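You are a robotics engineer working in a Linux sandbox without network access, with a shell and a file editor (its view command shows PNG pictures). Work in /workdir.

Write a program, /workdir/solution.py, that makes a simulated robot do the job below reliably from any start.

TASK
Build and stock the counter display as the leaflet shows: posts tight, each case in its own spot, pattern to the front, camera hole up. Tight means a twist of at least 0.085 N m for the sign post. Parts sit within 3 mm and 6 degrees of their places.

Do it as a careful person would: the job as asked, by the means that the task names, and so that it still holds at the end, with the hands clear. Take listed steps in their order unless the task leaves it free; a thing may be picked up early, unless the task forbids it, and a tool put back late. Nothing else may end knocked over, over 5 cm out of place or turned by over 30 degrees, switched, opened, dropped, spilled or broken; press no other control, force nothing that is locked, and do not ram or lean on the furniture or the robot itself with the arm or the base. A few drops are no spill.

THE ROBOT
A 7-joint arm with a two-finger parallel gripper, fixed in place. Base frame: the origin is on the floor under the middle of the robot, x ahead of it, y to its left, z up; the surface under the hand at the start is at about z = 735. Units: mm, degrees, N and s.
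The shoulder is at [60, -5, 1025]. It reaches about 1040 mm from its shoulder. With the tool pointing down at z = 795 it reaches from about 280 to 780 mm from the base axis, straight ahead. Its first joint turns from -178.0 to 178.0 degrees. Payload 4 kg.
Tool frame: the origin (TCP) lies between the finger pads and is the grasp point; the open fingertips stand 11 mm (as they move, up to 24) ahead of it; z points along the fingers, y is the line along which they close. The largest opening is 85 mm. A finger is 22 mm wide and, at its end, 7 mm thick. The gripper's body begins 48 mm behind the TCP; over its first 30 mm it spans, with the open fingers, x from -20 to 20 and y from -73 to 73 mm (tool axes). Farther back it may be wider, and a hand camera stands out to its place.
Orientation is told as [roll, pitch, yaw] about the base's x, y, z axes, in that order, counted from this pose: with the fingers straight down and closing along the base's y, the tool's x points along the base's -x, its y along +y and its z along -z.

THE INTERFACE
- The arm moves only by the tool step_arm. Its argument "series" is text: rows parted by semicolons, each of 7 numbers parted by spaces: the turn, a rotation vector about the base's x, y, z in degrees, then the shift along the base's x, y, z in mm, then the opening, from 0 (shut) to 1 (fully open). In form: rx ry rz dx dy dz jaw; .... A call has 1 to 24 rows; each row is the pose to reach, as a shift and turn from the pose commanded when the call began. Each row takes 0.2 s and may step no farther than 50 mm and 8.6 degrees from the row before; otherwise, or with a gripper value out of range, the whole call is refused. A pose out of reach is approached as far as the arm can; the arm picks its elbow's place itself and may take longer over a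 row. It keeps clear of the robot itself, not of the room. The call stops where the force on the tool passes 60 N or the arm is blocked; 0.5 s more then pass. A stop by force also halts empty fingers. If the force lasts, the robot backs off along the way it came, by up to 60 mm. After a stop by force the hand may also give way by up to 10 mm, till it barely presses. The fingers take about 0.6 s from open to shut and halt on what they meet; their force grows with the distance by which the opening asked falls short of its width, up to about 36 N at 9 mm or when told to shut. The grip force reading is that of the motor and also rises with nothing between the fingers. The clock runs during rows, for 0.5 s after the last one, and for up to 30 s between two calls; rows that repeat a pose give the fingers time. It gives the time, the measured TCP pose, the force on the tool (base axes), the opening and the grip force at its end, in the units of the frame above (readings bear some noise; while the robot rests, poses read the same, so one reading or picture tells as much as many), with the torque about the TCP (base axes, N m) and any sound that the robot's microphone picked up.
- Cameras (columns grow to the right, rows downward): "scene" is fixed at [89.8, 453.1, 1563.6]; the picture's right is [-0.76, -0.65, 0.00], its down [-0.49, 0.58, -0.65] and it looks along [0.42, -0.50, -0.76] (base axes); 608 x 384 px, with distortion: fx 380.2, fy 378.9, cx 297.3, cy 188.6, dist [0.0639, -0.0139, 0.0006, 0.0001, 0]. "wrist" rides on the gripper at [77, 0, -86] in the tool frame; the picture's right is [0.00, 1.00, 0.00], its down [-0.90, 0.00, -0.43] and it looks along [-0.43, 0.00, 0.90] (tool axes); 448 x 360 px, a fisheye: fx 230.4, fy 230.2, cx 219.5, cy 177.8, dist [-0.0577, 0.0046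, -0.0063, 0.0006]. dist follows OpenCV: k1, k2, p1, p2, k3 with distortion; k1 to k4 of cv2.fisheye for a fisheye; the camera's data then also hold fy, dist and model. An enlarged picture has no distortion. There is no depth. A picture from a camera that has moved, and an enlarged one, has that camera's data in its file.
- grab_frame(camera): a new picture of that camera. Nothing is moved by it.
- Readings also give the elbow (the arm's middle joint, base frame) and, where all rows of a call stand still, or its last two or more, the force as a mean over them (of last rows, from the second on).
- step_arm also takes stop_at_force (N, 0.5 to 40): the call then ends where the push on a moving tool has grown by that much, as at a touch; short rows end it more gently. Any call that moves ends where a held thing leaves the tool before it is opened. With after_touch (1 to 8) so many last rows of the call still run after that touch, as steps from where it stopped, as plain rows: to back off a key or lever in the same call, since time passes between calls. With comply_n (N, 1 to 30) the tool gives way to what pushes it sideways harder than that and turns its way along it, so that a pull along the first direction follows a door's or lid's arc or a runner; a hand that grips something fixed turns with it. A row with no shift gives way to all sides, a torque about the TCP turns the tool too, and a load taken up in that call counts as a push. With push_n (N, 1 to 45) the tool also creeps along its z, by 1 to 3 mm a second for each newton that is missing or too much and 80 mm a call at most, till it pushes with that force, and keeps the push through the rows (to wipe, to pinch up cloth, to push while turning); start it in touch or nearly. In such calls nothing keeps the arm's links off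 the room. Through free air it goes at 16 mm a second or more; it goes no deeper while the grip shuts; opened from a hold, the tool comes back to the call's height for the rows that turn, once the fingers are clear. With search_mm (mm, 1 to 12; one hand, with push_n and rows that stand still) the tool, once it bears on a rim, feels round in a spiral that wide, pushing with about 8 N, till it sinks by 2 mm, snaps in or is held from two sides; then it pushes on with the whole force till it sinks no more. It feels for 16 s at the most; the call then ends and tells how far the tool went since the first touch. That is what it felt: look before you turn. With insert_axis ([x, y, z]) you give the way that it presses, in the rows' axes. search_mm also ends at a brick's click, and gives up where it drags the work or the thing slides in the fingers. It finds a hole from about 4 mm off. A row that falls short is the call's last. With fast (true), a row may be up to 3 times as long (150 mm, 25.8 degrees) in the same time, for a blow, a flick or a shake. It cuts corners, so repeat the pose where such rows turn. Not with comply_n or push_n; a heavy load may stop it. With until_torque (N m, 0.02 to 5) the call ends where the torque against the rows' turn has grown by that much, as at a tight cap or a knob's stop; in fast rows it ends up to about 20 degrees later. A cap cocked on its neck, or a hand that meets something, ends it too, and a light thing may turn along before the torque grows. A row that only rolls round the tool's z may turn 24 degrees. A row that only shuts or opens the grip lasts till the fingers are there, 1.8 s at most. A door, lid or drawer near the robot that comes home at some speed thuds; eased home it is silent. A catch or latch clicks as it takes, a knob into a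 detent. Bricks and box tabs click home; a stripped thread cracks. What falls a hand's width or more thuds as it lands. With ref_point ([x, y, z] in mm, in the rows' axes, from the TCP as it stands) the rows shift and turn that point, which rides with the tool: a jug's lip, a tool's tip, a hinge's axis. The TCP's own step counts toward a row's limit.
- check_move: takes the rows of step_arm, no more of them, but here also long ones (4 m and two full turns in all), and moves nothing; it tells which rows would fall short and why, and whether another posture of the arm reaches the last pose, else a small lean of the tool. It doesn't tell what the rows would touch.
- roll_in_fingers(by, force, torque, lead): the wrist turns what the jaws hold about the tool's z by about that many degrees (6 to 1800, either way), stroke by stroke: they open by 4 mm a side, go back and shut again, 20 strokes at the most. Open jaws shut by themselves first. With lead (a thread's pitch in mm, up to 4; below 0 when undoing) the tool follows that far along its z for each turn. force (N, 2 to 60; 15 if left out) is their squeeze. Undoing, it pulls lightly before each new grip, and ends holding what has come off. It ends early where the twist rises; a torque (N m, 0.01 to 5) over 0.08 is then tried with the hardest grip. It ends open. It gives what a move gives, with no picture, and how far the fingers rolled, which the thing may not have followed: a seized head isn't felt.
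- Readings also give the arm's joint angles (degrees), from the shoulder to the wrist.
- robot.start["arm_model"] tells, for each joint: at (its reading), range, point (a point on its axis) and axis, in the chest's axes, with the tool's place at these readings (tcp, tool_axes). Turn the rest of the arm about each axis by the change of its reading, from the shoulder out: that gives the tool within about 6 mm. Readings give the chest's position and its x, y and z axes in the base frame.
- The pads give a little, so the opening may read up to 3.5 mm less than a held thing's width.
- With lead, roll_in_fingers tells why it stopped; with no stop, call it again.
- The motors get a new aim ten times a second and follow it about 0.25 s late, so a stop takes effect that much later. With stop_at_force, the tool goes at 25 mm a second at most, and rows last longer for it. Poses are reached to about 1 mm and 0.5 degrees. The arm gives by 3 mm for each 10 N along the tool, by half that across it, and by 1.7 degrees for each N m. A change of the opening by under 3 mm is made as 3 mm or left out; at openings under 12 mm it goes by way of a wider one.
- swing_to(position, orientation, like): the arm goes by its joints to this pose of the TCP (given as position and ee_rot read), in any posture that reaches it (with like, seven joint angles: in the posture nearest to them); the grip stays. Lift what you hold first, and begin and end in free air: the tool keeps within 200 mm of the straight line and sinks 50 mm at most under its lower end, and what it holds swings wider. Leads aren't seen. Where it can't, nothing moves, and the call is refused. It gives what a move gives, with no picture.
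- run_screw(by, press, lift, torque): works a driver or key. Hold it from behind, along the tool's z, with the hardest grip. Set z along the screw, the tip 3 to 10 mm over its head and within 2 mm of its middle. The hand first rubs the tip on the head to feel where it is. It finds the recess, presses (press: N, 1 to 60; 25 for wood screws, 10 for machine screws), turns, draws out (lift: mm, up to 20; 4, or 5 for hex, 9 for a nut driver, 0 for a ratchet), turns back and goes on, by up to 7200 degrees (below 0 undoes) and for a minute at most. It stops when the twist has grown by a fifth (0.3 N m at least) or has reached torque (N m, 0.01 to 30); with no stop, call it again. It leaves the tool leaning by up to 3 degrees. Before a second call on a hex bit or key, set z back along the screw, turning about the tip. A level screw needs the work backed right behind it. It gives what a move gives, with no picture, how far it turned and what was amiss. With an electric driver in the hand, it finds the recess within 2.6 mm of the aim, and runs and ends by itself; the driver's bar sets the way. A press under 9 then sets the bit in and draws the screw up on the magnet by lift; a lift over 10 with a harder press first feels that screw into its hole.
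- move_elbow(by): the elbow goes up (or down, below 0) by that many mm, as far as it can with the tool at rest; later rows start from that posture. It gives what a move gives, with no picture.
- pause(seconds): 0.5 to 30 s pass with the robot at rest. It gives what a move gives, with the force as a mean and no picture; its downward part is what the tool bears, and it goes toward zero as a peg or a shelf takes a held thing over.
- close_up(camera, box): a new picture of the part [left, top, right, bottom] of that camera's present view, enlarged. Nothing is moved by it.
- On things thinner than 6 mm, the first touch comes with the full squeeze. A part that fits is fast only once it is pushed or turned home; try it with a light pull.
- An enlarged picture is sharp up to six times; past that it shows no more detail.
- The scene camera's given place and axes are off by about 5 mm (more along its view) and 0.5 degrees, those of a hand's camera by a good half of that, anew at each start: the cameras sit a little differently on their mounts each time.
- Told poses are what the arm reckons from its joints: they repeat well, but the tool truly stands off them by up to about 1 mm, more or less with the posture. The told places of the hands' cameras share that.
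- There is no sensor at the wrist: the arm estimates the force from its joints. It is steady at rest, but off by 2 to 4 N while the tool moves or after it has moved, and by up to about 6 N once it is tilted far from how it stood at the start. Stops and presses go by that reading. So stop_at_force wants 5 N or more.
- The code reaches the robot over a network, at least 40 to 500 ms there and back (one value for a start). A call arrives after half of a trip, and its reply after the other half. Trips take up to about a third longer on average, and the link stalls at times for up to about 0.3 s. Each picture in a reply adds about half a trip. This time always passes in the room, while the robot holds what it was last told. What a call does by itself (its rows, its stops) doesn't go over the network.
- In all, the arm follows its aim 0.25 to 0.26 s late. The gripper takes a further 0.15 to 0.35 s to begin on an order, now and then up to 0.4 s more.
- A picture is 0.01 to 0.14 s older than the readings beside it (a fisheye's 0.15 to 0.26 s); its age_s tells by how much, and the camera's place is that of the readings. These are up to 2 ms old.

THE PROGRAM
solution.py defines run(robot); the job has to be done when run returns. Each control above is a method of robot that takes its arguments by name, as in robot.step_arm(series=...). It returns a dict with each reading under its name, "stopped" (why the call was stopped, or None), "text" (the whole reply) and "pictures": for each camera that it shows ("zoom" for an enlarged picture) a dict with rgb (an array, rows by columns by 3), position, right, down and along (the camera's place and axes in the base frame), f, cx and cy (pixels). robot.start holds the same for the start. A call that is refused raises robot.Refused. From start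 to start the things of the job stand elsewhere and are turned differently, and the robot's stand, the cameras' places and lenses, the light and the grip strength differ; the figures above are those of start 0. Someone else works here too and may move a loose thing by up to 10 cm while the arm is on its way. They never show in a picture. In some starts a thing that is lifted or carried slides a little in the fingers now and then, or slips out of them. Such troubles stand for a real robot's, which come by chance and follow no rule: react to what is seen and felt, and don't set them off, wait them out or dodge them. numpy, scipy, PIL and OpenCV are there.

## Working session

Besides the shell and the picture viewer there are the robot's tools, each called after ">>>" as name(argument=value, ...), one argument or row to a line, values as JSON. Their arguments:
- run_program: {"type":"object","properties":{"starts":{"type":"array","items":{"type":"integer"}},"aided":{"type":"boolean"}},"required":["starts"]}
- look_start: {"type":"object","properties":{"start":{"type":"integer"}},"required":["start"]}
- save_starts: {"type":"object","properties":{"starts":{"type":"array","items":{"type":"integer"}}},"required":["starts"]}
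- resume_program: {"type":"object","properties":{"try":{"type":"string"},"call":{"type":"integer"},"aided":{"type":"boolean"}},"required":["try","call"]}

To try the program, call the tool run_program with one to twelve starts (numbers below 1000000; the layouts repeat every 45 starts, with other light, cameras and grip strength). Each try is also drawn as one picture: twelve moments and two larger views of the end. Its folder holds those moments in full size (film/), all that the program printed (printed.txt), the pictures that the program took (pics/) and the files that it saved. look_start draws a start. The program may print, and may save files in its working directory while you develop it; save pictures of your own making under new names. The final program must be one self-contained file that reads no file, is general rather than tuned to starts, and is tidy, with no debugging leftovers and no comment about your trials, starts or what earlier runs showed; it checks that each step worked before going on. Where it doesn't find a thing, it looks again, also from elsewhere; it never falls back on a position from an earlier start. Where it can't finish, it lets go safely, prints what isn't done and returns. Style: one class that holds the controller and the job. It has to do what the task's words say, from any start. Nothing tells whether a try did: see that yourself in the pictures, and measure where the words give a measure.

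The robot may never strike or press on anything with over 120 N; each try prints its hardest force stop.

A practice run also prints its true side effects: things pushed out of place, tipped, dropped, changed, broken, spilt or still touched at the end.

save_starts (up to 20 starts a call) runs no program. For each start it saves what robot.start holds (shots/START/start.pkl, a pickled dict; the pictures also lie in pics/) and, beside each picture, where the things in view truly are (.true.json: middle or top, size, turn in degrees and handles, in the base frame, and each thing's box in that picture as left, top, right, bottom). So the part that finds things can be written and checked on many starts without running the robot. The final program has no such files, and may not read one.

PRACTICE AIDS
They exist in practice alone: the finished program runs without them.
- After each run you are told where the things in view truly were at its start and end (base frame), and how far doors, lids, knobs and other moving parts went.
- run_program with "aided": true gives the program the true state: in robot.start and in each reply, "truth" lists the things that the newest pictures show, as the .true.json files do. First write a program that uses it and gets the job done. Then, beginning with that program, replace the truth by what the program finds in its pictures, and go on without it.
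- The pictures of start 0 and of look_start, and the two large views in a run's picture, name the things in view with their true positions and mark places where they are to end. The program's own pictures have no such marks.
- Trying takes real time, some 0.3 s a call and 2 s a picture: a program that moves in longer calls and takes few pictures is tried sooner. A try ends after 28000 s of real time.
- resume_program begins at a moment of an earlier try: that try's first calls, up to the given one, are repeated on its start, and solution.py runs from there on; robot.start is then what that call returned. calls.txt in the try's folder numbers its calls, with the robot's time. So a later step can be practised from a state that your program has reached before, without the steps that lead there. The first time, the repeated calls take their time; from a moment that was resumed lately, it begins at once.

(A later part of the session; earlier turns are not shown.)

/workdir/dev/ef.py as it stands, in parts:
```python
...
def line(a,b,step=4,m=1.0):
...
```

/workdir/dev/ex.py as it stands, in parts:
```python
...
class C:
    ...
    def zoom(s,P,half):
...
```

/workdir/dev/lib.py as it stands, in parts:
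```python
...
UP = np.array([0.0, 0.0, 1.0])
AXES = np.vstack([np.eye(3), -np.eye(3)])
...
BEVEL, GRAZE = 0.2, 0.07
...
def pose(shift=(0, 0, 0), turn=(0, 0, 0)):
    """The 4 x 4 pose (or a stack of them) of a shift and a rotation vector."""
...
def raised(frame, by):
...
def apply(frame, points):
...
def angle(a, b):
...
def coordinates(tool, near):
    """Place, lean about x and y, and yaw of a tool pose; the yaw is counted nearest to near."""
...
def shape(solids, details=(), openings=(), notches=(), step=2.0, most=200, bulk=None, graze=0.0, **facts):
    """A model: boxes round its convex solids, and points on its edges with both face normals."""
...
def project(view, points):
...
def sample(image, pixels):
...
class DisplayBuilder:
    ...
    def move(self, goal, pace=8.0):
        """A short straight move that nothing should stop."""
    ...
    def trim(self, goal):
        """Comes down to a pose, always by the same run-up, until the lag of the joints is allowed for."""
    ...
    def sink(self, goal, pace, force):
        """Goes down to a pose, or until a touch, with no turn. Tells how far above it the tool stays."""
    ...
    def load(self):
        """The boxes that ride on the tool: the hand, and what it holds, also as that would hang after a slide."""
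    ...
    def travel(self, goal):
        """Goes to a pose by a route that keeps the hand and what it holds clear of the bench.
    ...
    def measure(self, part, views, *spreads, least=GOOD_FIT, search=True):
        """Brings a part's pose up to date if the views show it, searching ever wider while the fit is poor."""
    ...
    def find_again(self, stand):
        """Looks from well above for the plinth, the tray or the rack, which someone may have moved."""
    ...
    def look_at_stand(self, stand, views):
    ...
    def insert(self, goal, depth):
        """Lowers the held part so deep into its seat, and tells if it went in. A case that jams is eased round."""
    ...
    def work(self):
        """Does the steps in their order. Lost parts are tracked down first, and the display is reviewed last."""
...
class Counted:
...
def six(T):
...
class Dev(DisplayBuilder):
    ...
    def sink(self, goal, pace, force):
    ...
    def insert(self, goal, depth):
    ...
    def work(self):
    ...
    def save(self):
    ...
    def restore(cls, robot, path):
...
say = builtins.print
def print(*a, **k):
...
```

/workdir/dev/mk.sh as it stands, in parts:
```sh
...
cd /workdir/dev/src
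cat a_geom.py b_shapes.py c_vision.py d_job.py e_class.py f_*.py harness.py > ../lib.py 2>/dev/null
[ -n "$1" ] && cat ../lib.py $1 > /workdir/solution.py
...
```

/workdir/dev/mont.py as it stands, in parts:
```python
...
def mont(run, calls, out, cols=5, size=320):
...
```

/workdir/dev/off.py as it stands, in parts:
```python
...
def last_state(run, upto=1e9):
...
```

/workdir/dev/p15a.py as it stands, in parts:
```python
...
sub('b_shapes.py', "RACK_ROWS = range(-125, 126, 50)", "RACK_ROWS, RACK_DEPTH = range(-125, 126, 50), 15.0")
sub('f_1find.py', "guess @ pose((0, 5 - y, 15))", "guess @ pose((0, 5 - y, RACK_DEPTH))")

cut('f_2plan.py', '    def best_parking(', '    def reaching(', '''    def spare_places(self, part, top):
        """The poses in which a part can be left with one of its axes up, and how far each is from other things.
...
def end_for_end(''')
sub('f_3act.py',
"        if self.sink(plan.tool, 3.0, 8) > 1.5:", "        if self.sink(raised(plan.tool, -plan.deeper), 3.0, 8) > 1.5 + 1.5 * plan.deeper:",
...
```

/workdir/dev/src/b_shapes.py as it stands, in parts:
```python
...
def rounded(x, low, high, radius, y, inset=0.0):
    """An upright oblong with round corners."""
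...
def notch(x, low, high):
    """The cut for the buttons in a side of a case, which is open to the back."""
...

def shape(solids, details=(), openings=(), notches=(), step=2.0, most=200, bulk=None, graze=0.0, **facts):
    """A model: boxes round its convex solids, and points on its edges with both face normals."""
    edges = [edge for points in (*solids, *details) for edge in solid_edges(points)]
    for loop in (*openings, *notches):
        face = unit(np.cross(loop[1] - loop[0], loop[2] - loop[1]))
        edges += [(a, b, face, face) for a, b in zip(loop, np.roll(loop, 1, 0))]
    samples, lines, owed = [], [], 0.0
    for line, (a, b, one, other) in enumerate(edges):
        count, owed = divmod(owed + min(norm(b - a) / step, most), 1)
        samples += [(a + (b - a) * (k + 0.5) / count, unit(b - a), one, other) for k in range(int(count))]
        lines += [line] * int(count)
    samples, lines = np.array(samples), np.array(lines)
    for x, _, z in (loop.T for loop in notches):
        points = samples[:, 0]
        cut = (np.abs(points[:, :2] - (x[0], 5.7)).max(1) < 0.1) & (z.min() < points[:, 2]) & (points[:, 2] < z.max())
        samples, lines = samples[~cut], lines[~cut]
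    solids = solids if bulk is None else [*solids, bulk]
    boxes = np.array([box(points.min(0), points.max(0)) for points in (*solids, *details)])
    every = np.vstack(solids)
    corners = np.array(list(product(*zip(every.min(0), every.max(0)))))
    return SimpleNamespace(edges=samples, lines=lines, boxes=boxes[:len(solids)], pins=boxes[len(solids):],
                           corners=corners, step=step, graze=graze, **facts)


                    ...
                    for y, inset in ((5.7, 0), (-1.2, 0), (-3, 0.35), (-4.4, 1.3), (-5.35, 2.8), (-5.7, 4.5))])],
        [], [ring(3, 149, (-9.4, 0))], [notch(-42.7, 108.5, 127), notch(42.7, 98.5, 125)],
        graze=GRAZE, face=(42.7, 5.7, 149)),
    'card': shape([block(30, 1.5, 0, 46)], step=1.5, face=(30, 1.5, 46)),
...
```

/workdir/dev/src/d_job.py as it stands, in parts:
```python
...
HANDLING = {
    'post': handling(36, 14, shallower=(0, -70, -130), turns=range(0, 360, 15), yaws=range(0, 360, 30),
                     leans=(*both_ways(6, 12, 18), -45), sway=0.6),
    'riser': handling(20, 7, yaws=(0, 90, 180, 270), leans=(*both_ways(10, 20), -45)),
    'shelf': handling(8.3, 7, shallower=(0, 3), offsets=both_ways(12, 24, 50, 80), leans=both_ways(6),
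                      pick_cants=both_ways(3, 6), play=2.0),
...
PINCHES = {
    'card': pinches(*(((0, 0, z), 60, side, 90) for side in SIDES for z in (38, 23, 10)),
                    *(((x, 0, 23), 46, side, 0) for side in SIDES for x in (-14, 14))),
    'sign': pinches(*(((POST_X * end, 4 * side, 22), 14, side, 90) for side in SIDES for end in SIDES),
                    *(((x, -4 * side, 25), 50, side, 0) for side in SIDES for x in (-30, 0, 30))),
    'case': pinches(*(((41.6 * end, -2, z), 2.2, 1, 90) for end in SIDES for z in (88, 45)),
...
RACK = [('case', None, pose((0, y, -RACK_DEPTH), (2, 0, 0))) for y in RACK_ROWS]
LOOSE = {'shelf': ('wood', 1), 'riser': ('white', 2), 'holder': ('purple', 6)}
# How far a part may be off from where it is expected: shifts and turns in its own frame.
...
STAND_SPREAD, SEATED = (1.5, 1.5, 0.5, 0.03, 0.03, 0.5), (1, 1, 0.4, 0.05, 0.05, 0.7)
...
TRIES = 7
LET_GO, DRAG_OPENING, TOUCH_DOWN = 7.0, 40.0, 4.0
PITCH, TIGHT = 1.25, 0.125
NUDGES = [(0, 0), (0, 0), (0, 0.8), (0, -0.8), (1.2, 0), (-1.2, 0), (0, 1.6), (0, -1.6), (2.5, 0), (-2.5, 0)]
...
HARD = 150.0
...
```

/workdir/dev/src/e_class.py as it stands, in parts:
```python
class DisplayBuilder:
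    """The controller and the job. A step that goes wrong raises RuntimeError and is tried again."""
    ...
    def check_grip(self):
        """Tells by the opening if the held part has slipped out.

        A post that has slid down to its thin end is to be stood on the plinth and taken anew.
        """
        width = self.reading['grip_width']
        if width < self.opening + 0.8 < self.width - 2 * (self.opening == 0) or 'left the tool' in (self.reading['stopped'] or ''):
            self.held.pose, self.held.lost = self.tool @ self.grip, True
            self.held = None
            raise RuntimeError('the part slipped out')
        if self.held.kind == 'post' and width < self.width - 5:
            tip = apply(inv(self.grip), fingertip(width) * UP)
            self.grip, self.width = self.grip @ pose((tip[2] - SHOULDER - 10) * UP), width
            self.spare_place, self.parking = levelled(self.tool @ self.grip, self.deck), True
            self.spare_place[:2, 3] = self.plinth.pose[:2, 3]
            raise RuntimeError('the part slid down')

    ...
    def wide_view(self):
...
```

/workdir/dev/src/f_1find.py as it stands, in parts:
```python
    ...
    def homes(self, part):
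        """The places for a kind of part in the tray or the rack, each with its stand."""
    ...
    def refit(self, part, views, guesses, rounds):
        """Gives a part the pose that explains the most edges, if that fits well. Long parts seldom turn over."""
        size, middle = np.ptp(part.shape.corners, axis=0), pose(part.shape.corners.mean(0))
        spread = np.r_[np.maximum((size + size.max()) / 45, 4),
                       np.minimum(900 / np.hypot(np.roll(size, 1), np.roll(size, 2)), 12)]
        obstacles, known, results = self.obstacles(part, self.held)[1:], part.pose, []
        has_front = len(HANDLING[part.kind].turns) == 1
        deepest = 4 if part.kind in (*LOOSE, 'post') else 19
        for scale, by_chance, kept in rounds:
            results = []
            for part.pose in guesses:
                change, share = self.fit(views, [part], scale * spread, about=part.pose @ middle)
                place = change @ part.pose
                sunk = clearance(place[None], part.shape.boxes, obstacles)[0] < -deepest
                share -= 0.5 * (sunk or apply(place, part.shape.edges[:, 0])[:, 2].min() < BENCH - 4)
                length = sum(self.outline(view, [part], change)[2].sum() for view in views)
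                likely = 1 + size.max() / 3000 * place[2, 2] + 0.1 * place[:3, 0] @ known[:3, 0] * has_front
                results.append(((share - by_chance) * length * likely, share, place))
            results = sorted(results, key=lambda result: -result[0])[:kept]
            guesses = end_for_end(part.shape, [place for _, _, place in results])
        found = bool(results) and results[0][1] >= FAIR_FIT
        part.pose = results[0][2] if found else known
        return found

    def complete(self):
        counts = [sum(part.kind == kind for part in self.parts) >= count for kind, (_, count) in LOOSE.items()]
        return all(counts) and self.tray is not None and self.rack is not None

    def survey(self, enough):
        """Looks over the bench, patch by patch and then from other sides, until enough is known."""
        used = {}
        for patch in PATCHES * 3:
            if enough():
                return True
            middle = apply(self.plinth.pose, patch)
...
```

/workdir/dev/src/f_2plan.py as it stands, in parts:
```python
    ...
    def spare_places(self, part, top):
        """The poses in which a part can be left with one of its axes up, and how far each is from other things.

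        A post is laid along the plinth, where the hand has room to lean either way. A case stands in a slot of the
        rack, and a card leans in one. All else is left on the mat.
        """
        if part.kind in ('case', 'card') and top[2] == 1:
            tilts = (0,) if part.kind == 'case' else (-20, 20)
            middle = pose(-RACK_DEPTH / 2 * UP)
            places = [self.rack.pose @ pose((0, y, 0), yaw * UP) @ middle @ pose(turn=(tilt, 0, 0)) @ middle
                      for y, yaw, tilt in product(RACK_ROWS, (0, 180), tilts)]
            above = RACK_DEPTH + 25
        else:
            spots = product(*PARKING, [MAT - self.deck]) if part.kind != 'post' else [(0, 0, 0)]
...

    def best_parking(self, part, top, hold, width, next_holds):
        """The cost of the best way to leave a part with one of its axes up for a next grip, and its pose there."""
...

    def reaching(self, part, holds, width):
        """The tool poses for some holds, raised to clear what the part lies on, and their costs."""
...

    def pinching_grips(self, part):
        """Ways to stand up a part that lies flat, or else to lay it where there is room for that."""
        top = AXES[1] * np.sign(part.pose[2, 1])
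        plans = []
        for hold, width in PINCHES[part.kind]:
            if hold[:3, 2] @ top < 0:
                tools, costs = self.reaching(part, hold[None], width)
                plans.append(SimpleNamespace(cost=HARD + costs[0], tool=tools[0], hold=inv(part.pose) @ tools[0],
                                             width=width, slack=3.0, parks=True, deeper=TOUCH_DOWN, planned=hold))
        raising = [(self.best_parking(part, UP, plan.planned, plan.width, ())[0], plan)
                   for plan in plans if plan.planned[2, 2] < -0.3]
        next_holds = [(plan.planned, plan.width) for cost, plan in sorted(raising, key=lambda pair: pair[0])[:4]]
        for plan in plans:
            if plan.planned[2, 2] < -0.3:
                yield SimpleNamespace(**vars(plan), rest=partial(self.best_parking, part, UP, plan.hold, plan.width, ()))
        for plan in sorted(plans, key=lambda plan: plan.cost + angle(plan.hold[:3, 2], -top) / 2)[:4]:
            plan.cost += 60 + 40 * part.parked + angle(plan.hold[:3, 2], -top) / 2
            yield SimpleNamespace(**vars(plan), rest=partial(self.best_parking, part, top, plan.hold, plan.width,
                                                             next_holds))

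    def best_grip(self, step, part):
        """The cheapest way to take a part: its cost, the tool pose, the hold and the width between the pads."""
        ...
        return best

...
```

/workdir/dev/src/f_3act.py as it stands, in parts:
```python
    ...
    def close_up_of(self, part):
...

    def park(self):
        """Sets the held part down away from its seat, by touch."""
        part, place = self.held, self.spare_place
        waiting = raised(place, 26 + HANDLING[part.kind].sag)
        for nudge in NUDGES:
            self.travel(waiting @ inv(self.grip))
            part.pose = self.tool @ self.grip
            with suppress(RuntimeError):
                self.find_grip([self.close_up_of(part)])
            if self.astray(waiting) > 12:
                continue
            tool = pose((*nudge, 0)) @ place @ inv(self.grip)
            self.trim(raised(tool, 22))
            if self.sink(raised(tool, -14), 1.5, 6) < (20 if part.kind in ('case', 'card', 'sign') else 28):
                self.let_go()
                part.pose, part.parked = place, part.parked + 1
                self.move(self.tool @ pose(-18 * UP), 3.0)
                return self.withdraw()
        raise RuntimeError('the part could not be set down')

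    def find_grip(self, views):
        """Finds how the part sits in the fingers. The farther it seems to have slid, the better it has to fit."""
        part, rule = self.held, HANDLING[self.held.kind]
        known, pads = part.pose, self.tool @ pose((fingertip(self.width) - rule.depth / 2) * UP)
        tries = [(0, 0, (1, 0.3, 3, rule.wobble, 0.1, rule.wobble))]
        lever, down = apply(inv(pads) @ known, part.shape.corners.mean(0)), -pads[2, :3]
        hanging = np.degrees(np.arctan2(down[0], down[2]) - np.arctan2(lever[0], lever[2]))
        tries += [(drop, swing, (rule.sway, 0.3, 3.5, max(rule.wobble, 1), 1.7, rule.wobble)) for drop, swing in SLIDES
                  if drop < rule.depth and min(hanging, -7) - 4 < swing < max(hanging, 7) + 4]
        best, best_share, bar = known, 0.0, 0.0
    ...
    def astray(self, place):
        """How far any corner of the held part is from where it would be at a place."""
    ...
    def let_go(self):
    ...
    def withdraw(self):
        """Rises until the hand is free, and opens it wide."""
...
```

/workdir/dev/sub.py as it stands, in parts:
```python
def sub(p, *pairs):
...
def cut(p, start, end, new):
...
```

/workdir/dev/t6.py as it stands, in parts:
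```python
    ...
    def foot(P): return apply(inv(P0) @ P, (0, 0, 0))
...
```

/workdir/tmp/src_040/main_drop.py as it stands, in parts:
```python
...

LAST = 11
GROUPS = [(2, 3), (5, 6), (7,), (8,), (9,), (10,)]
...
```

View /workdir/tmp/m.png

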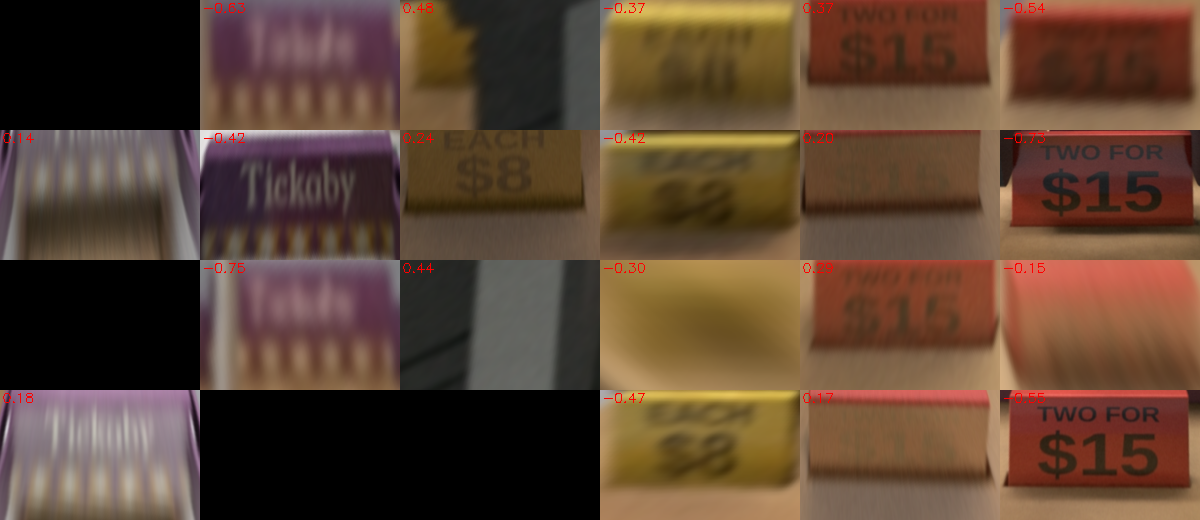

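```bash
cd /workdir/dev; cat > p16a.py <<'E'
from sub import *
cut('f_2plan.py', '    def pinching_grips(', '    def best_grip(', '''    def pinching_grips(self, part):
        """Ways to stand up a part that lies flat, or else to lay it where there is room for that."""
        top, plans = AXES[1] * np.sign(part.pose[2, 1]), []
        for hold, width in PINCHES[part.kind]:
            if hold[:3, 2] @ top < 0:
                (tool,), (cost,) = self.reaching(part, hold[None], width)
                plans.append(SimpleNamespace(cost=HARD + cost, tool=tool, hold=inv(part.pose) @ tool, width=width,
                                             slack=3.0, parks=True, deeper=TOUCH_DOWN))
        raising = [plan for plan in plans if plan.hold[2, 2] < -0.3]
        raising.sort(key=lambda plan: self.best_parking(part, UP, plan.hold, plan.width)[0])
        for plan in raising:
            yield SimpleNamespace(**vars(plan), rest=partial(self.best_parking, part, UP, plan.hold, plan.width))
        next_holds = [(plan.hold, plan.width) for plan in raising[:4]]
        for plan in plans:
            plan.cost += 60 + 40 * part.parked + angle(plan.hold[:3, 2], -top) / 2
            plan.rest = partial(self.best_parking, part, top, plan.hold, plan.width, next_holds)
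        yield from sorted(plans, key=lambda plan: plan.cost)[:4]

''')
sub('f_2plan.py', "def best_parking(self, part, top, hold, width, next_holds):", "def best_parking(self, part, top, hold, width, next_holds=()):")
sub('f_1find.py', '''        part.pose = results[0][2] if found else known
        return found
''', '''        part.pose = results[0][2] if found else known
        if found and part.kind == 'card' and abs(part.pose[2, 1]) > 0.5:
            self.read_card(part, views)
        return found

    @staticmethod
    def read_card(card, views):
        """Tells the ends of a lying card apart. It is printed on both faces, but blank at its foot."""
        band = np.array(list(product(range(-20, 21), [0], range(4, 11))))
        poses = card.pose, card.pose @ pose(card.shape.face[2] * UP, (180, 0, 0))
        card.pose = min(poses, key=lambda place: sum(
            sample(view.image, project(view, apply(place, band))[None]).std(1).sum() for view in views))
''')
sub('e_class.py', '''        width = self.reading['grip_width']
        if width < self.opening + 0.8 < self.width - 2 * (self.opening == 0) or 'left the tool' in (self.reading['stopped'] or ''):
''', '''        width = self.reading['grip_width']
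        shut = width < self.opening + 0.8 and self.width > THIN
        if shut or 'left the tool' in (self.reading['stopped'] or ''):
''')
sub('d_job.py', "LET_GO, DRAG_OPENING, TOUCH_DOWN = 7.0, 40.0, 4.0", "LET_GO, DRAG_OPENING, TOUCH_DOWN, THIN = 7.0, 40.0, 4.0, 3.5")
E
python p16a.py; cd src; cat > main_flat.py <<'E'


def run(robot):
    b = Dev.restore(Counted(robot, 996), '/workdir/runs/057_start113/st/1174.pkl')
    b.reading = robot.start; b.opening = 85.0; b.draw = True
    step = b.steps[18]; step.done = False; step.tries = TRIES
    step.part.lost = True; step.part.carrier = None; step.part.pose = b.homes(step.part)[0][0]
    b.look_at_stand(b.plinth, [b.wide_view()])
    b.review = lambda: b.__dict__.update(upset=False, reviewed=True)
    b.save = lambda: None
    try: DisplayBuilder.work(b)
    except Exception as e:
        say('crashed at call', b.robot.n, repr(e)); print(traceback.format_exc())
    del b.review, b.save
    b.save()
    say('not done:', [k for k, s in enumerate(b.steps) if not s.done or s.part.lost], 'calls', b.robot.n)
E
cd ..; ./mk.sh main_flat.py
```

```text
(no output)
```

>>> resume_program(
  try="056_start113",
  call=996,
)

```text
start 113: the program ran to its end; ended at 2573 s after 81 calls; force stops 0; side effects: none; picture: runs/060_start113/film.png
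truly, at the start (base frame, mm): display plinth middle [403.0, 339.0, 756.0], turned -45.0 degrees; white riser middle [437.0, 58.0, 774.0], turned 156.0 degrees; white riser middle [514.0, -23.0, 774.0], turned -158.0 degrees; display shelf middle [293.0, 230.0, 749.0], turned -45.0 degrees; header sign middle [661.0, 95.0, 782.0], turned 45.0 degrees; yellow price card middle [527.0, 124.0, 770.0], turned -45.0 degrees; red offer card middle [562.0, 159.0, 770.0], turned -45.0 degrees; purple case holder middle [113.0, 389.0, 754.0], turned -45.0 degrees; teal wave phone case middle [122.0, 589.0, 822.0], turned -45.0 degrees; purple case holder middle [148.0, 424.0, 754.0], turned -45.0 degrees; orange dotted phone case middle [16.0, 483.0, 822.0], turned -45.0 degrees; purple case holder middle [184.0, 460.0, 754.0], turned -45.0 degrees; yellow star phone case middle [158.0, 624.0, 822.0], turned -45.0 degrees; purple case holder middle [219.0, 495.0, 754.0], turned -45.0 degrees; white heart phone case middle [51.0, 518.0, 822.0], turned -45.0 degrees; purple case holder middle [384.0, 635.0, 748.0], turned 113.0 degrees
truly, at the end (base frame, mm): display plinth middle [403.0, 341.0, 756.0], turned -45.0 degrees; white riser middle [317.0, 467.0, 792.0], turned -45.0 degrees; display shelf middle [423.0, 361.0, 827.0], turned 135.0 degrees; header sign middle [453.0, 392.0, 1019.0], turned 135.0 degrees; yellow price card middle [302.0, 346.0, 772.0], turned -45.0 degrees; red offer card middle [409.0, 240.0, 772.0], turned -45.0 degrees; purple case holder middle [311.0, 390.0, 772.0], turned 135.0 degrees; teal wave phone case middle [352.0, 431.0, 912.0], turned -45.0 degrees; purple case holder middle [494.0, 290.0, 842.0], turned -45.0 degrees; orange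 dotted phone case middle [423.0, 361.0, 912.0], turned -45.0 degrees; purple case holder middle [453.0, 249.0, 772.0], turned -46.0 degrees; yellow star phone case middle [494.0, 290.0, 912.0], turned -45.0 degrees; purple case holder middle [382.0, 320.0, 772.0], turned 135.0 degrees; white heart phone case middle [312.0, 390.0, 842.0], turned -45.0 degrees; purple case holder middle [423.0, 361.0, 842.0], turned -45.0 degrees; blue flower phone case middle [382.0, 319.0, 842.0], turned -45.0 degrees
18 card [1003] found [ 192. -138.  -16.] up [-0.   -0.94  0.35]
18 card [1008] cost 172 parks [1025] caught 12 [1035] found [-373.   27.  -10.] up [-0.01 -0.42  0.91] [1071] search>2ok
not done: [] calls 1077
```

```bash
cd /workdir; grep -v "fit#" runs/060_start113/log.txt | cut -c1-220; grep "fit#" runs/060_start113/log.txt | tail -14 | cut -c1-170; python - <<'E'
import sys; sys.path.insert(0,'dev')
from mont import *
import glob, os
ns=[int(os.path.basename(f).split('_')[0]) for f in glob.glob('runs/060_start113/pics/*zoom.png')]
ns=sorted(ns); print(ns)
mont('060_start113', ns[2:], 'tmp/m.png', 5, 250)
E
```

```text
=== step 18 card yellow track_down
  NOTE found [ 192. -138.  -16.] up [-0.   -0.94  0.35]
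=== step 18 card yellow install
  take card yellow hold [  0.   -21.71  41.86  50.     0.   -90.  ] cost 172.7 parks tool [ 467.79  130.95  777.42  -12.63   14.17 -138.12] j (array([22.29, 48.16,  0.  , 90.3 ,  0.  , 59.7 , 14.96]), np.float64(0.0))
  NOTE cost 172 parks
  sank, left -0.4 F [0.4, -1.4, 2.3]
  taken width 59.9 force [0.4, -0.8, 0.0] [19.8, 45.2, -4.0, 89.8, 10.0, 63.1, 13.2]
   [1025] step_arm stopped: stopped in row 19: the force on the tool changed by as much as was asked; the commanded pose now lies on the row's line, as far along as the tool got [157.0, 623.1, 791.7] [-1.1, -0.6, 2.0]
  NOTE caught 12
  sank, left 11.8 F [-1.1, -0.6, 2.0]
  let go at [-372.84   27.36  -11.44  -20.58    0.08   -0.65] F [-1.1, -0.6, 2.0]
  NOTE found [-373.   27.  -10.] up [-0.01 -0.42  0.91]
  take card yellow hold [-0.   -5.59 51.49 17.   -0.   90.  ] cost 10.5  tool [168.67 636.11 796.98  -5.33   5.8   45.03] j (array([ 78.12,  64.95,   0.  ,  43.46,   0.  ,  78.04, 148.13]), np.float64(0.0))
  sank, left 0.0 F [-0.2, 0.7, 2.7]
  taken width 59.9 force [0.2, -0.3, 0.5] [78.2, 63.0, 0.4, 41.4, -4.7, 82.1, 148.1]
  lined up card end [ 0.18 -0.    3.07 -0.   -3.    0.  ] grip [ 0.08 -4.03 51.24 19.09 -0.1  89.96] [67.5, 26.0, 9.1, 126.3, 14.5, 11.9, 152.6]
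   [1070] step_arm stopped: stopped in row 8: the force on the tool changed by as much as was asked; the commanded pose now lies on the row's line, as far along as the tool got [298.2, 346.1, 804.4] [-0.5, -2.4, 2.0]
  sank, left 2.1 F [-0.5, -2.4, 2.0]
  NOTE search>2ok
  let go at [-75.28 -67.81  -4.23   0.24  -3.21   0.37] F [-0.5, -2.4, 2.0]
  inspected card [-0.93  0.21  0.    0.29 -0.    0.07] on plinth [-76.17 -67.31 -10.     0.29  -0.     0.07]
== saved at call 1077 clock 2571.6 real 161
   [1035] fit#596 card 0.83 d=[-0.    0.   -0.03  0.03 -0.   -0.  ] -> [171.05 637.49 790.27 144.27 -59.81 -14.13]
   [1035] fit#597 card 0.82 d=[ 0.02 -0.03 -0.04  0.03 -0.04  0.01] -> [ 171.03  637.51  790.28  -63.72 -153.69   34.36]
   [1035] fit#598 card 0.82 d=[ 0.02  0.02  0.03  0.02  0.03 -0.01] -> [156.8  623.84 748.72  12.93  29.56 132.24]
   [1035] fit#599 card 0.83 d=[-0.   -0.    0.03  0.03 -0.   -0.  ] -> [156.83 623.86 748.7  -23.81  10.45 -44.28]
   [1042] fit#600 card 0.79 d=[-0.72  0.26 -0.58 -0.16 -0.04  0.15] -> [156.74 624.59 747.91 -23.43  10.07 -44.2 ]
   [1055] fit#601 card 0.58 d=[ 0.41  0.2   0.19 -0.13  0.   -0.07] -> [304.04 348.72 777.79  -0.76  -2.84 -44.11]
   [1056] fit#602 plinth 0.74 d=[ 0.73 -2.48  0.04  0.   -0.   -0.53] -> [403.31 341.06 758.42   0.    -0.   -45.09]
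   [1056] fit#603 slot 0.96 d=[-0.08 -0.22 -0.   -0.    0.   -0.02] -> [302.12 346.62 758.42   0.    -0.   -45.  ]
   [1058] fit#604 card 0.82 d=[ 0.33 -0.06 -0.58  0.07  0.01  0.09] -> [300.53 345.84 762.63  -1.69  -2.52 -45.15]
   [1059] fit#605 plinth 0.80 d=[ 0.12  0.17  0.13 -0.01 -0.01  0.05] -> [403.51 341.1  758.51  -0.01  -0.   -45.04]
   [1059] fit#606 slot 0.82 d=[ 0.13  0.22  0.   -0.    0.   -0.09] -> [302.57 346.63 758.5   -0.01  -0.   -45.04]
   [1071] fit#607 card 0.78 d=[ 0.34  0.11 -0.74 -0.06  0.   -0.02] -> [302.34 346.46 754.27  -1.04  -3.14 -44.66]
   [1076] fit#608 plinth 0.77 d=[-0.17 -0.54  0.3   0.   -0.   -0.02] -> [403.01 340.84 758.68   0.    -0.   -45.06]
   [1077] fit#609 card 1.00 d=[-0.93  0.21  0.    0.29 -0.    0.07] -> [301.56 347.22 748.68   0.27  -0.12 -44.99]
[1059, 1062, 1064, 1067, 1080, 1091, 1094, 1099, 1102, 1115, 1118, 1131, 1137]
```

View /workdir/tmp/m.png

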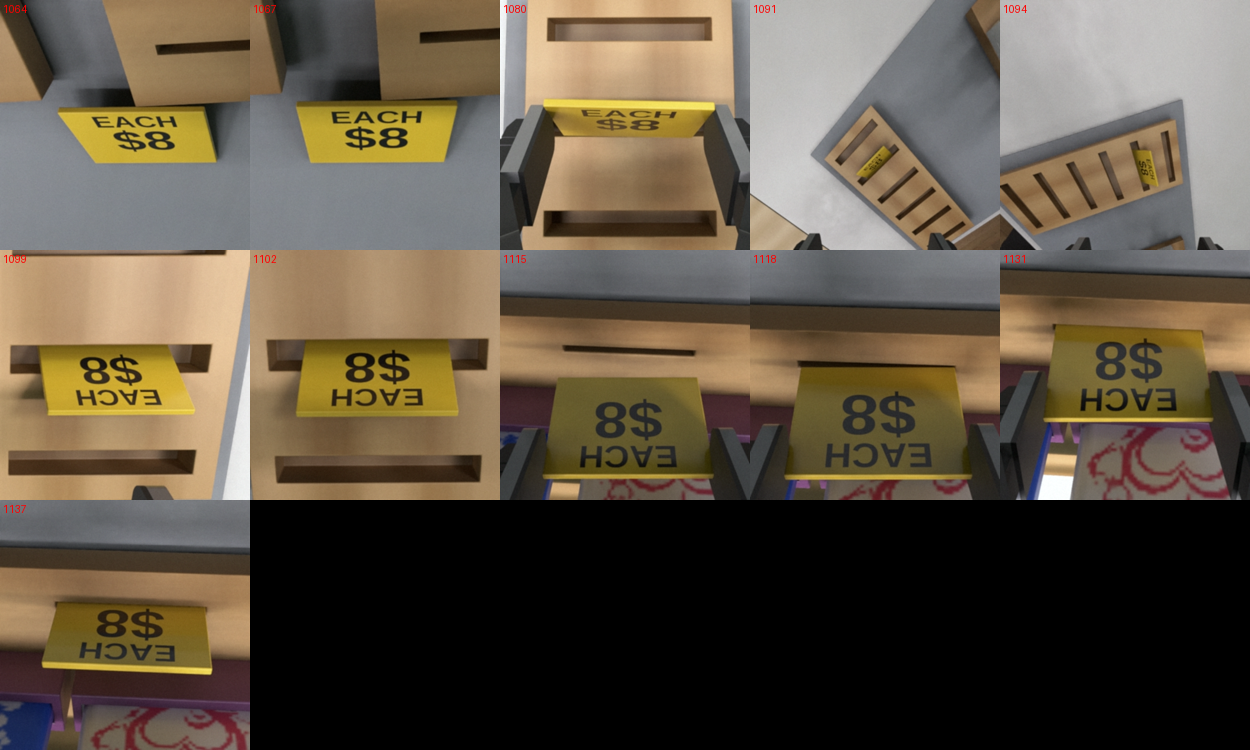

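```bash
cd /workdir; cat runs/058_start111/printed.txt; python - <<'E'
import cv2, numpy as np
im=cv2.imread('runs/058_start111/flat.png'); print(im.shape)
for x in range(-50,51,10): cv2.line(im,((x+50)*5,0),((x+50)*5,8),(0,0,255),1); cv2.putText(im,str(x),((x+50)*5-8,20),0,.35,(0,0,255))
for z in range(0,156,10): cv2.line(im,(0,(155-z)*5),(8,(155-z)*5),(0,0,255),1); cv2.putText(im,str(z),(10,(155-z)*5+4),0,.35,(0,0,255))
cv2.imwrite('tmp/m.png', im)
E
```

```text
case on rack [ 20.7  150.45   3.34  90.11  -0.68  -0.42] world [581.   358.14 766.64  68.91 -69.96 -69.63]
case on rack [ 21.22 150.31   6.57  90.51  -0.49  -0.29]
0 70 tip in case frame [-0.18 -2.76 69.88] [0.3, -0.5, -0.2]
30 70 tip in case frame [30.18 -2.92 70.12] [0.9, -0.5, -1.2]
41 70 tip in case frame [41.71 -6.24 69.5 ] [0.4, -2.2, 1.2]
(805, 500, 3)
```

View /workdir/tmp/m.png

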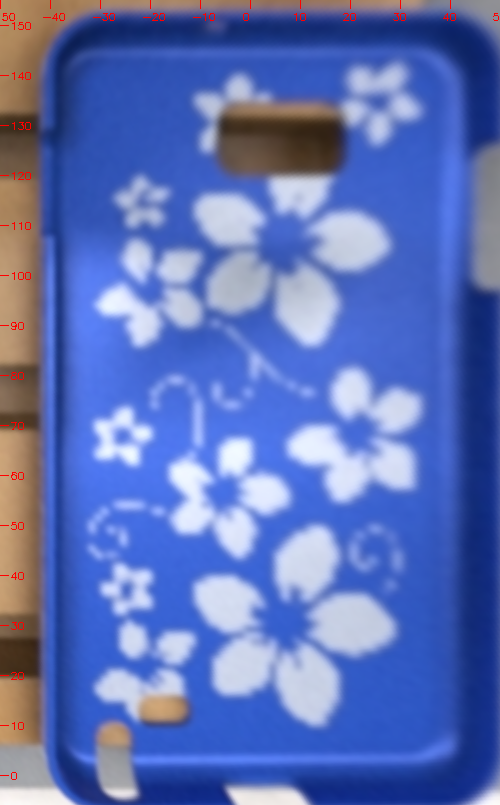

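```bash
cd /workdir/dev; cat > p16b.py <<'E'
from sub import *
sub('b_shapes.py', '''def shape(solids, details=(), openings=(), notches=(), step=2.0, most=200, bulk=None, graze=0.0, **facts):
    """A model: boxes round its convex solids, and points on its edges with both face normals."""
''', '''def shape(solids, details=(), openings=(), notches=(), holes=(), step=2.0, most=200, bulk=None, graze=0.0, **facts):
    """A model: boxes round its convex solids, and points on its edges with both face normals.

    Holes go through a thin wall along y. Their normals are short, so that they count only when seen squarely.
    """
''', '''    samples, lines, owed = [], [], 0.0
''', '''    for loop in holes:
        edges += [(a, b, 1.4 * GRAZE * AXES[1], -1.4 * GRAZE * AXES[1]) for a, b in zip(loop, np.roll(loop, 1, 0))]
    samples, lines, owed = [], [], 0.0
''', '''notch(42.7, 98.5, 125)],
        graze=GRAZE, face''', '''notch(42.7, 98.5, 125)],
        [rounded(12.7, 120, 134.5, 3.5, -4.8) + (4.3, 0, 0)], graze=GRAZE, face''')
E
python p16b.py; cd src; cat > main_flat2.py <<'E'


def run(robot):
    b = Dev.restore(Counted(robot, 1117), '/workdir/runs/057_start111/st/901.pkl')
    first = Dev.restore(None, '/workdir/runs/057_start111/st/36.pkl')
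    b.reading = robot.start; b.opening = 85.0; b.draw = True
    by = lambda bb, c: [p for p in bb.parts if p.kind == 'case' and p.colour == c][0]
    by(b, 'orange').pose, by(b, 'orange').carrier = by(first, 'orange').pose, b.rack
    step = b.steps[16]; step.done = False; step.tries = TRIES
    step.part.lost = True; step.part.carrier = None; step.part.pose = by(first, 'blue').pose
    b.move(raised(b.tool, 120), 20)
    b.review = lambda: b.__dict__.update(upset=False, reviewed=True)
    def save():
        r = b.__dict__.pop('review'), b.__dict__.pop('save'); b.save(); b.review, b.save = r
    b.save = save
    try: DisplayBuilder.work(b)
    except Exception as e:
        say('crashed at call', b.robot.n, repr(e)); print(traceback.format_exc())
    b.save()
    say('not done:', [k for k, s in enumerate(b.steps) if not s.done or s.part.lost], 'calls', b.robot.n)
E
cd ..; ./mk.sh main_flat2.py; python - <<'E'
from off import *
import time
b = last_state('058_start111')
step = b.steps[16]; c = step.part
print(six(inv(b.rack.pose)@c.pose))
plans = list(b.pinching_grips(c))
for p in sorted(plans, key=lambda p:p.cost)[:14]:
    cost, end = p.rest()
    print('%.0f + %.0f' % (p.cost, cost), p.width, coordinates(p.tool,0), 'hold z', p.hold[:3,2], p.hold[:3,3], 'end', six(inv(b.rack.pose)@end))
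E
```

```text
[ 21.22 150.31   6.57  90.51  -0.49  -0.29]
175 + 631 2.2 [494.31 316.82 793.79  -0.29 -20.52 179.52] hold z [ 0.   -0.94 -0.34] [41.6  24.61 85.98] end [  0. -75. -15.  -0.   0.  -0.]
175 + 520 2.2 [489.66 316.86 793.69  -0.37 -30.51 179.53] hold z [ 0.   -0.87 -0.5 ] [41.6  24.56 90.63] end [  0. 125. -15.   0.   0. 180.]
175 + 520 2.2 [489.66 316.86 793.69  -0.37 -30.51  -0.47] hold z [ 0.   -0.87 -0.5 ] [41.6  24.56 90.63] end [  0. 125. -15.   0.   0. 180.]
176 + 624 2.2 [494.31 316.82 793.79  -0.29 -20.52  -0.48] hold z [ 0.   -0.94 -0.34] [41.6  24.61 85.98] end [  0. -75. -15.  -0.   0.  -0.]
176 + 763 2.2 [495.03 400.01 793.62  -0.29 -20.52 179.52] hold z [ 0.   -0.94 -0.34] [-41.6   24.61  85.98] end [  0. -75. -15.  -0.   0.  -0.]
176 + 522 2.2 [490.38 400.05 793.53  -0.37 -30.51 179.53] hold z [ 0.   -0.87 -0.5 ] [-41.6   24.56  90.63] end [  0. 125. -15.   0.   0. 180.]
176 + 526 2.2 [490.38 400.05 793.53  -0.37 -30.51  -0.47] hold z [ 0.   -0.87 -0.5 ] [-41.6   24.56  90.63] end [  0. 125. -15.   0.   0. 180.]
176 + 21 2.2 [485.81 400.09 792.63  -0.45 -40.51 179.54] hold z [ 0.   -0.77 -0.64] [-41.6  23.7  95.2] end [  0. 125. -15.   0.   0. 180.]
176 + 20 2.2 [485.81 400.09 792.63  -0.45 -40.51  -0.46] hold z [ 0.   -0.77 -0.64] [-41.6  23.7  95.2] end [  0.  75. -15.   0.   0. 180.]
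176 + 756 2.2 [495.03 400.01 793.62  -0.29 -20.52  -0.48] hold z [ 0.   -0.94 -0.34] [-41.6   24.61  85.98] end [  0. -75. -15.  -0.   0.  -0.]
177 + 19 2.2 [485.09 316.89 792.79  -0.45 -40.51  -0.46] hold z [ 0.   -0.77 -0.64] [41.6 23.7 95.2] end [  0.  75. -15.   0.   0. 180.]
177 + 20 2.2 [485.09 316.89 792.79  -0.45 -40.51 179.54] hold z [ 0.   -0.77 -0.64] [41.6 23.7 95.2] end [  0. 125. -15.   0.   0. 180.]
179 + 757 2.2 [532.65 316.48 794.08  -0.37 -30.51 179.53] hold z [ 0.   -0.87 -0.5 ] [41.6  24.56 47.63] end [  0.  25. -15.  -0.   0.  -0.]
179 + 1848 2.2 [537.3  316.44 794.18  -0.29 -20.52 179.52] hold z [ 0.   -0.94 -0.34] [41.6  24.61 42.98] end [  0.  25. -15.  -0.   0.  -0.]
```

>>> resume_program(
  try="056_start111",
  call=1117,
)

```text
start 111: the program ran to its end; ended at 3093 s after 108 calls; force stops 0; side effects: none; picture: runs/061_start111/film.png
truly, at the start (base frame, mm): display plinth middle [475.0, 5.0, 756.0], turned -90.0 degrees; white riser middle [306.0, -236.0, 774.0], turned -119.0 degrees; white riser middle [270.0, -294.0, 774.0], turned -175.0 degrees; display shelf middle [320.0, 5.0, 749.0], turned -90.0 degrees; header sign middle [485.0, -350.0, 782.0], turned 0.0 degrees; yellow price card middle [410.0, -235.0, 770.0], turned -90.0 degrees; red offer card middle [460.0, -235.0, 770.0], turned -90.0 degrees; purple case holder middle [291.0, 237.0, 754.0], turned -88.0 degrees; teal wave phone case middle [453.0, 380.0, 822.0], turned -90.0 degrees; purple case holder middle [355.0, 245.0, 754.0], turned -90.0 degrees; orange dotted phone case middle [303.0, 380.0, 822.0], turned -90.0 degrees; purple case holder middle [405.0, 245.0, 754.0], turned -90.0 degrees; yellow star phone case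 middle [503.0, 380.0, 822.0], turned -90.0 degrees; purple case holder middle [455.0, 245.0, 754.0], turned -90.0 degrees; white heart phone case middle [353.0, 380.0, 822.0], turned -90.0 degrees; purple case holder middle [566.0, 207.0, 754.0], turned -161.0 degrees
truly, at the end (base frame, mm): display plinth middle [475.0, 5.0, 756.0], turned -90.0 degrees; white riser middle [503.0, 155.0, 792.0], turned 90.0 degrees; display shelf middle [503.0, 5.0, 827.0], turned 90.0 degrees; header sign middle [547.0, 6.0, 1019.0], turned 90.0 degrees; yellow price card middle [406.0, 80.0, 772.0], turned -90.0 degrees; red offer card middle [406.0, -70.0, 772.0], turned -90.0 degrees; purple case holder middle [445.0, 105.0, 772.0], turned 90.0 degrees; teal wave phone case middle [502.0, 104.0, 912.0], turned -90.0 degrees; purple case holder middle [503.0, -95.0, 842.0], turned -90.0 degrees; orange dotted phone case middle [303.0, 380.0, 822.0], turned -90.0 degrees; purple case holder middle [446.0, -94.0, 772.0], turned 90.0 degrees; yellow star phone case middle [503.0, -95.0, 912.0], turned -90.0 degrees; purple case holder middle [445.0, 6.0, 772.0], turned -90.0 degrees; white heart phone case middle [445.0, 105.0, 842.0], turned -90.0 degrees; purple case holder middle [502.0, 105.0, 842.0], turned -90.0 degrees; blue flower phone case middle [445.0, 6.0, 842.0], turned -90.0 degrees
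16 case [1123] found [-352.  107.    7.] up [0.03 1.   0.02]
16 case [1139] cost 190 parks [1158] caught 12 [1169] found [-372.   81.  -12.] up [-0.    0.03  1.  ] [1190] slid [-3.  -0.6 -3.2  0.3  1.2  0.9]
not done: [] calls 1225
```

```bash
cd /workdir; grep -v "fit#" runs/061_start111/log.txt | cut -c1-220; python - <<'E'
import sys; sys.path.insert(0,'dev')
from mont import *
import glob, os
ns=[int(os.path.basename(f).split('_')[0]) for f in glob.glob('runs/061_start111/pics/*zoom.png')]
ns=sorted(ns); print(ns)
mont('061_start111', ns[:15], 'tmp/m.png', 5, 250)
E
```

```text
=== step 16 case blue track_down
== saved at call 1118 clock 2798.3 real 1
  NOTE found [-352.  107.    7.] up [0.03 1.   0.02]
=== step 16 case blue install
  take case blue hold [ 41.6  23.7  95.2 -50.   -0.  -90. ] cost 190.6 parks tool [484.98 316.98 794.26  -0.43 -39.73 179.4 ] j (array([  54.55,   43.56,    0.  ,  117.58,    0.  ,   32.25, -150.16]), np.float64(0.264901
  NOTE cost 190 parks
  sank, left 1.9 F [0.1, -1.3, 2.1]
  taken width 2.0 force [-1.0, -1.0, -0.1] [63.7, 37.2, 13.3, 117.0, 85.0, 23.4, -134.4]
   [1158] step_arm stopped: stopped in row 20: the force on the tool changed by as much as was asked; the commanded pose now lies on the row's line, as far along as the tool got [532.2, 420.9, 842.2] [-1.5, -0.5, 2.1]
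  NOTE caught 12
  sank, left 11.8 F [-1.5, -0.5, 2.1]
  let go at [-372.48   83.04  -11.6    -0.04   -0.9   179.63] F [-1.5, -0.5, 2.1]
== saved at call 1163 clock 2934.1 real 87
  NOTE found [-372.   81.  -12.] up [-0.    0.03  1.  ]
  take case blue hold [ 30.01   0.   152.66  -0.    -7.   180.  ] cost 22.6  tool [560.18 408.67 899.32   6.95   1.83 -89.79] j (array([36.05, 51.09,  0.  , 54.16,  0.  , 72.25, 56.17]), np.float64(0.0))
  sank, left -0.2 F [1.2, -0.8, -1.1]
  taken width 11.7 force [0.5, 0.2, 0.3] [28.2, 51.0, -21.4, 48.0, 10.4, 79.7, 46.7]
  NOTE slid [-3.  -0.6 -3.2  0.3  1.2  0.9]
  lined up case end [-0.85  0.36  3.8   3.5   4.5   0.14] grip [  33.07    0.64  156.05   -0.31   -5.74 -179.16] [9.3, 8.0, 15.2, 112.9, 0.0, 55.7, -83.9]
  lined up case end [-0.85  0.51  3.95  5.    4.56  0.2 ] grip [  33.05    0.68  155.63   -0.58   -5.76 -179.23] [7.8, 8.7, 15.3, 111.5, -1.2, 58.1, -81.4]
  sank, left 0.5 F [-0.1, -1.2, -0.9]
  let go at [ -2.4  -29.62  12.21   4.83   4.34   0.18] F [-0.1, -1.2, -0.9]
  inspected case [-0.39  1.42  0.02  4.42 -0.    0.53] on plinth [ -1.43 -28.69   8.02   4.42  -0.     0.46]
  inspected case [ 1.44 -0.67 -0.06  0.24  0.    0.36] on plinth [  0.4  -30.78   7.94   0.24   0.     0.29]
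== saved at call 1225 clock 3091.4 real 196
== saved at call 1225 clock 3091.4 real 196
[1185, 1188, 1190, 1193, 1195, 1198, 1200, 1204, 1214, 1231, 1235, 1238, 1241, 1254, 1255, 1258, 1259, 1263, 1264, 1267, 1268, 1278, 1291]
```

View /workdir/tmp/m.png

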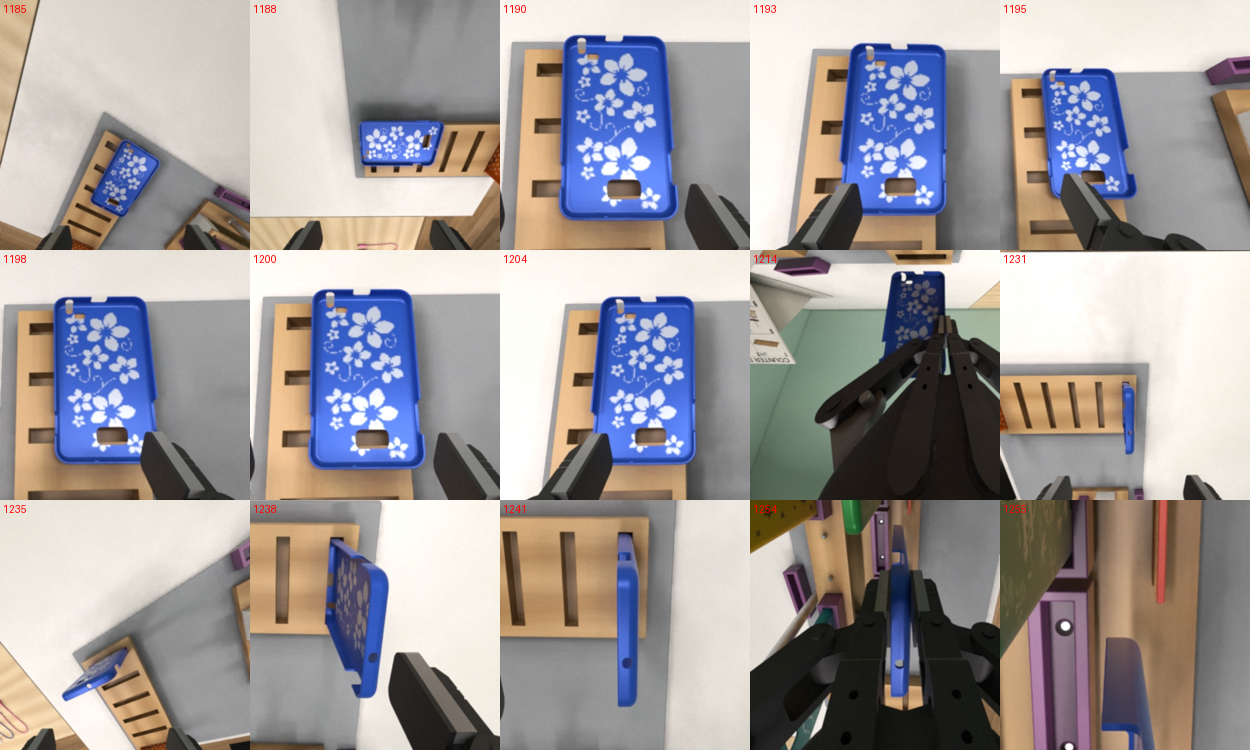

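```bash
cd /workdir/dev; cat > p16c.py <<'E'
from sub import *
cut('f_3act.py', '    def park(', '    def find_grip(', '''    def park(self):
        """Sets the held part down away from its seat, by touch."""
        part, place = self.held, self.spare_place
        in_rack = part.kind in RACKED and place[2, 2] > 0.8
        for nudge in NUDGES:
            if in_rack:
                place = self.best_parking(part, UP, inv(self.grip), self.width)[1]
            waiting = raised(place, 26 + HANDLING[part.kind].sag)
            self.travel(waiting @ inv(self.grip))
            part.pose = self.tool @ self.grip
            with suppress(RuntimeError):
                self.find_grip([self.close_up_of(part)])
            if in_rack:
                slot = inv(self.rack.pose) @ place
                if not self.measure(self.rack, [self.wide_view()], STAND_SPREAD):
                    self.find_again(self.rack)
                place = self.rack.pose @ slot
            if self.astray(raised(place, 26 + HANDLING[part.kind].sag)) > 12:
                continue
            tool = pose((*nudge, 0)) @ place @ inv(self.grip)
            self.trim(raised(tool, 22))
            if self.sink(raised(tool, -14), 1.5, 6) < (20 if part.kind in PINCHES else 28):
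                self.let_go()
                part.pose, part.parked = place, part.parked + 1
                self.move(self.tool @ pose(-18 * UP), 3.0)
                return self.withdraw()
        raise RuntimeError('the part could not be set down')

''')
sub('f_3act.py', '''            waiting = raised(place, 26 + HANDLING[part.kind].sag)
            self.travel(waiting @ inv(self.grip))
            part.pose = self.tool @ self.grip
            with suppress''', '''            self.travel(raised(place, above) @ inv(self.grip))
            part.pose = self.tool @ self.grip
            with suppress''',
"self.astray(raised(place, 26 + HANDLING[part.kind].sag)) > 12", "self.astray(raised(place, above)) > 12",
'''        part, place = self.held, self.spare_place
        in_rack''', '''        part, place, above = self.held, self.spare_place, 26 + HANDLING[self.held.kind].sag
        in_rack''')
sub('f_2plan.py', "if part.kind in ('case', 'card') and top[2] == 1:", "if part.kind in RACKED and top[2] == 1:")
sub('d_job.py', "LOOSE = {'shelf'", "RACKED = 'case', 'card'\nLOOSE = {'shelf'")
E
python p16c.py; cd src; python - <<'E'
s=open('main_drop.py').read()
s=s[:s.index('LAST = 11')]+'''LAST = 20
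GROUPS = [(11,), (12, 13, 14), (15, 16, 17), (18,), (19,)]
SENDS = (1, 5)
'''
open('main_drop.py','w').write(s)
E
cd ..; ./mk.sh main_drop.py; time python t52.py -44,504,316 -90,475,5 -45,403,339 -125,500,-250 2>&1 | tail
```

```text
-44.0 504.0 316.0 ['0:screw reach 745', '10:holder 175P', '16:case 592']
-90.0 475.0 5.0 []
-45.0 403.0 339.0 []
-125.0 500.0 -250.0 ['11:sign 569']
real	1m42.408s
user	1m37.639s
sys	0m1.731s
```

```bash
cd /workdir; ls shots | tr '\n' ' '; python - <<'E'
import json,glob,os,pickle,numpy as np,sys
sys.path.insert(0,'dev')
seen={}
for f in glob.glob('shots/*/pics/*.true.json')+glob.glob('shots/*/*.true.json'):
    s=int(f.split('/')[1])
    d=json.load(open(f))
    d=d if isinstance(d,list) else d.get('things',d)
    for t in d:
        if 'plinth' in t.get('name',''): seen[s%45]=(t.get('middle'),t.get('turn', t.get('turned')))
for k in sorted(seen): print(k, seen[k], round(np.hypot(seen[k][0][0]-60, seen[k][0][1])))
E
nproc
```

```text
0 1 10 11 12 13 14 15 16 17 18 19 2 3 4 5 6 7 8 9 2Traceback (most recent call last):
  File "<stdin>", line 10, in <module>
TypeError: 'NoneType' object is not subscriptable
```

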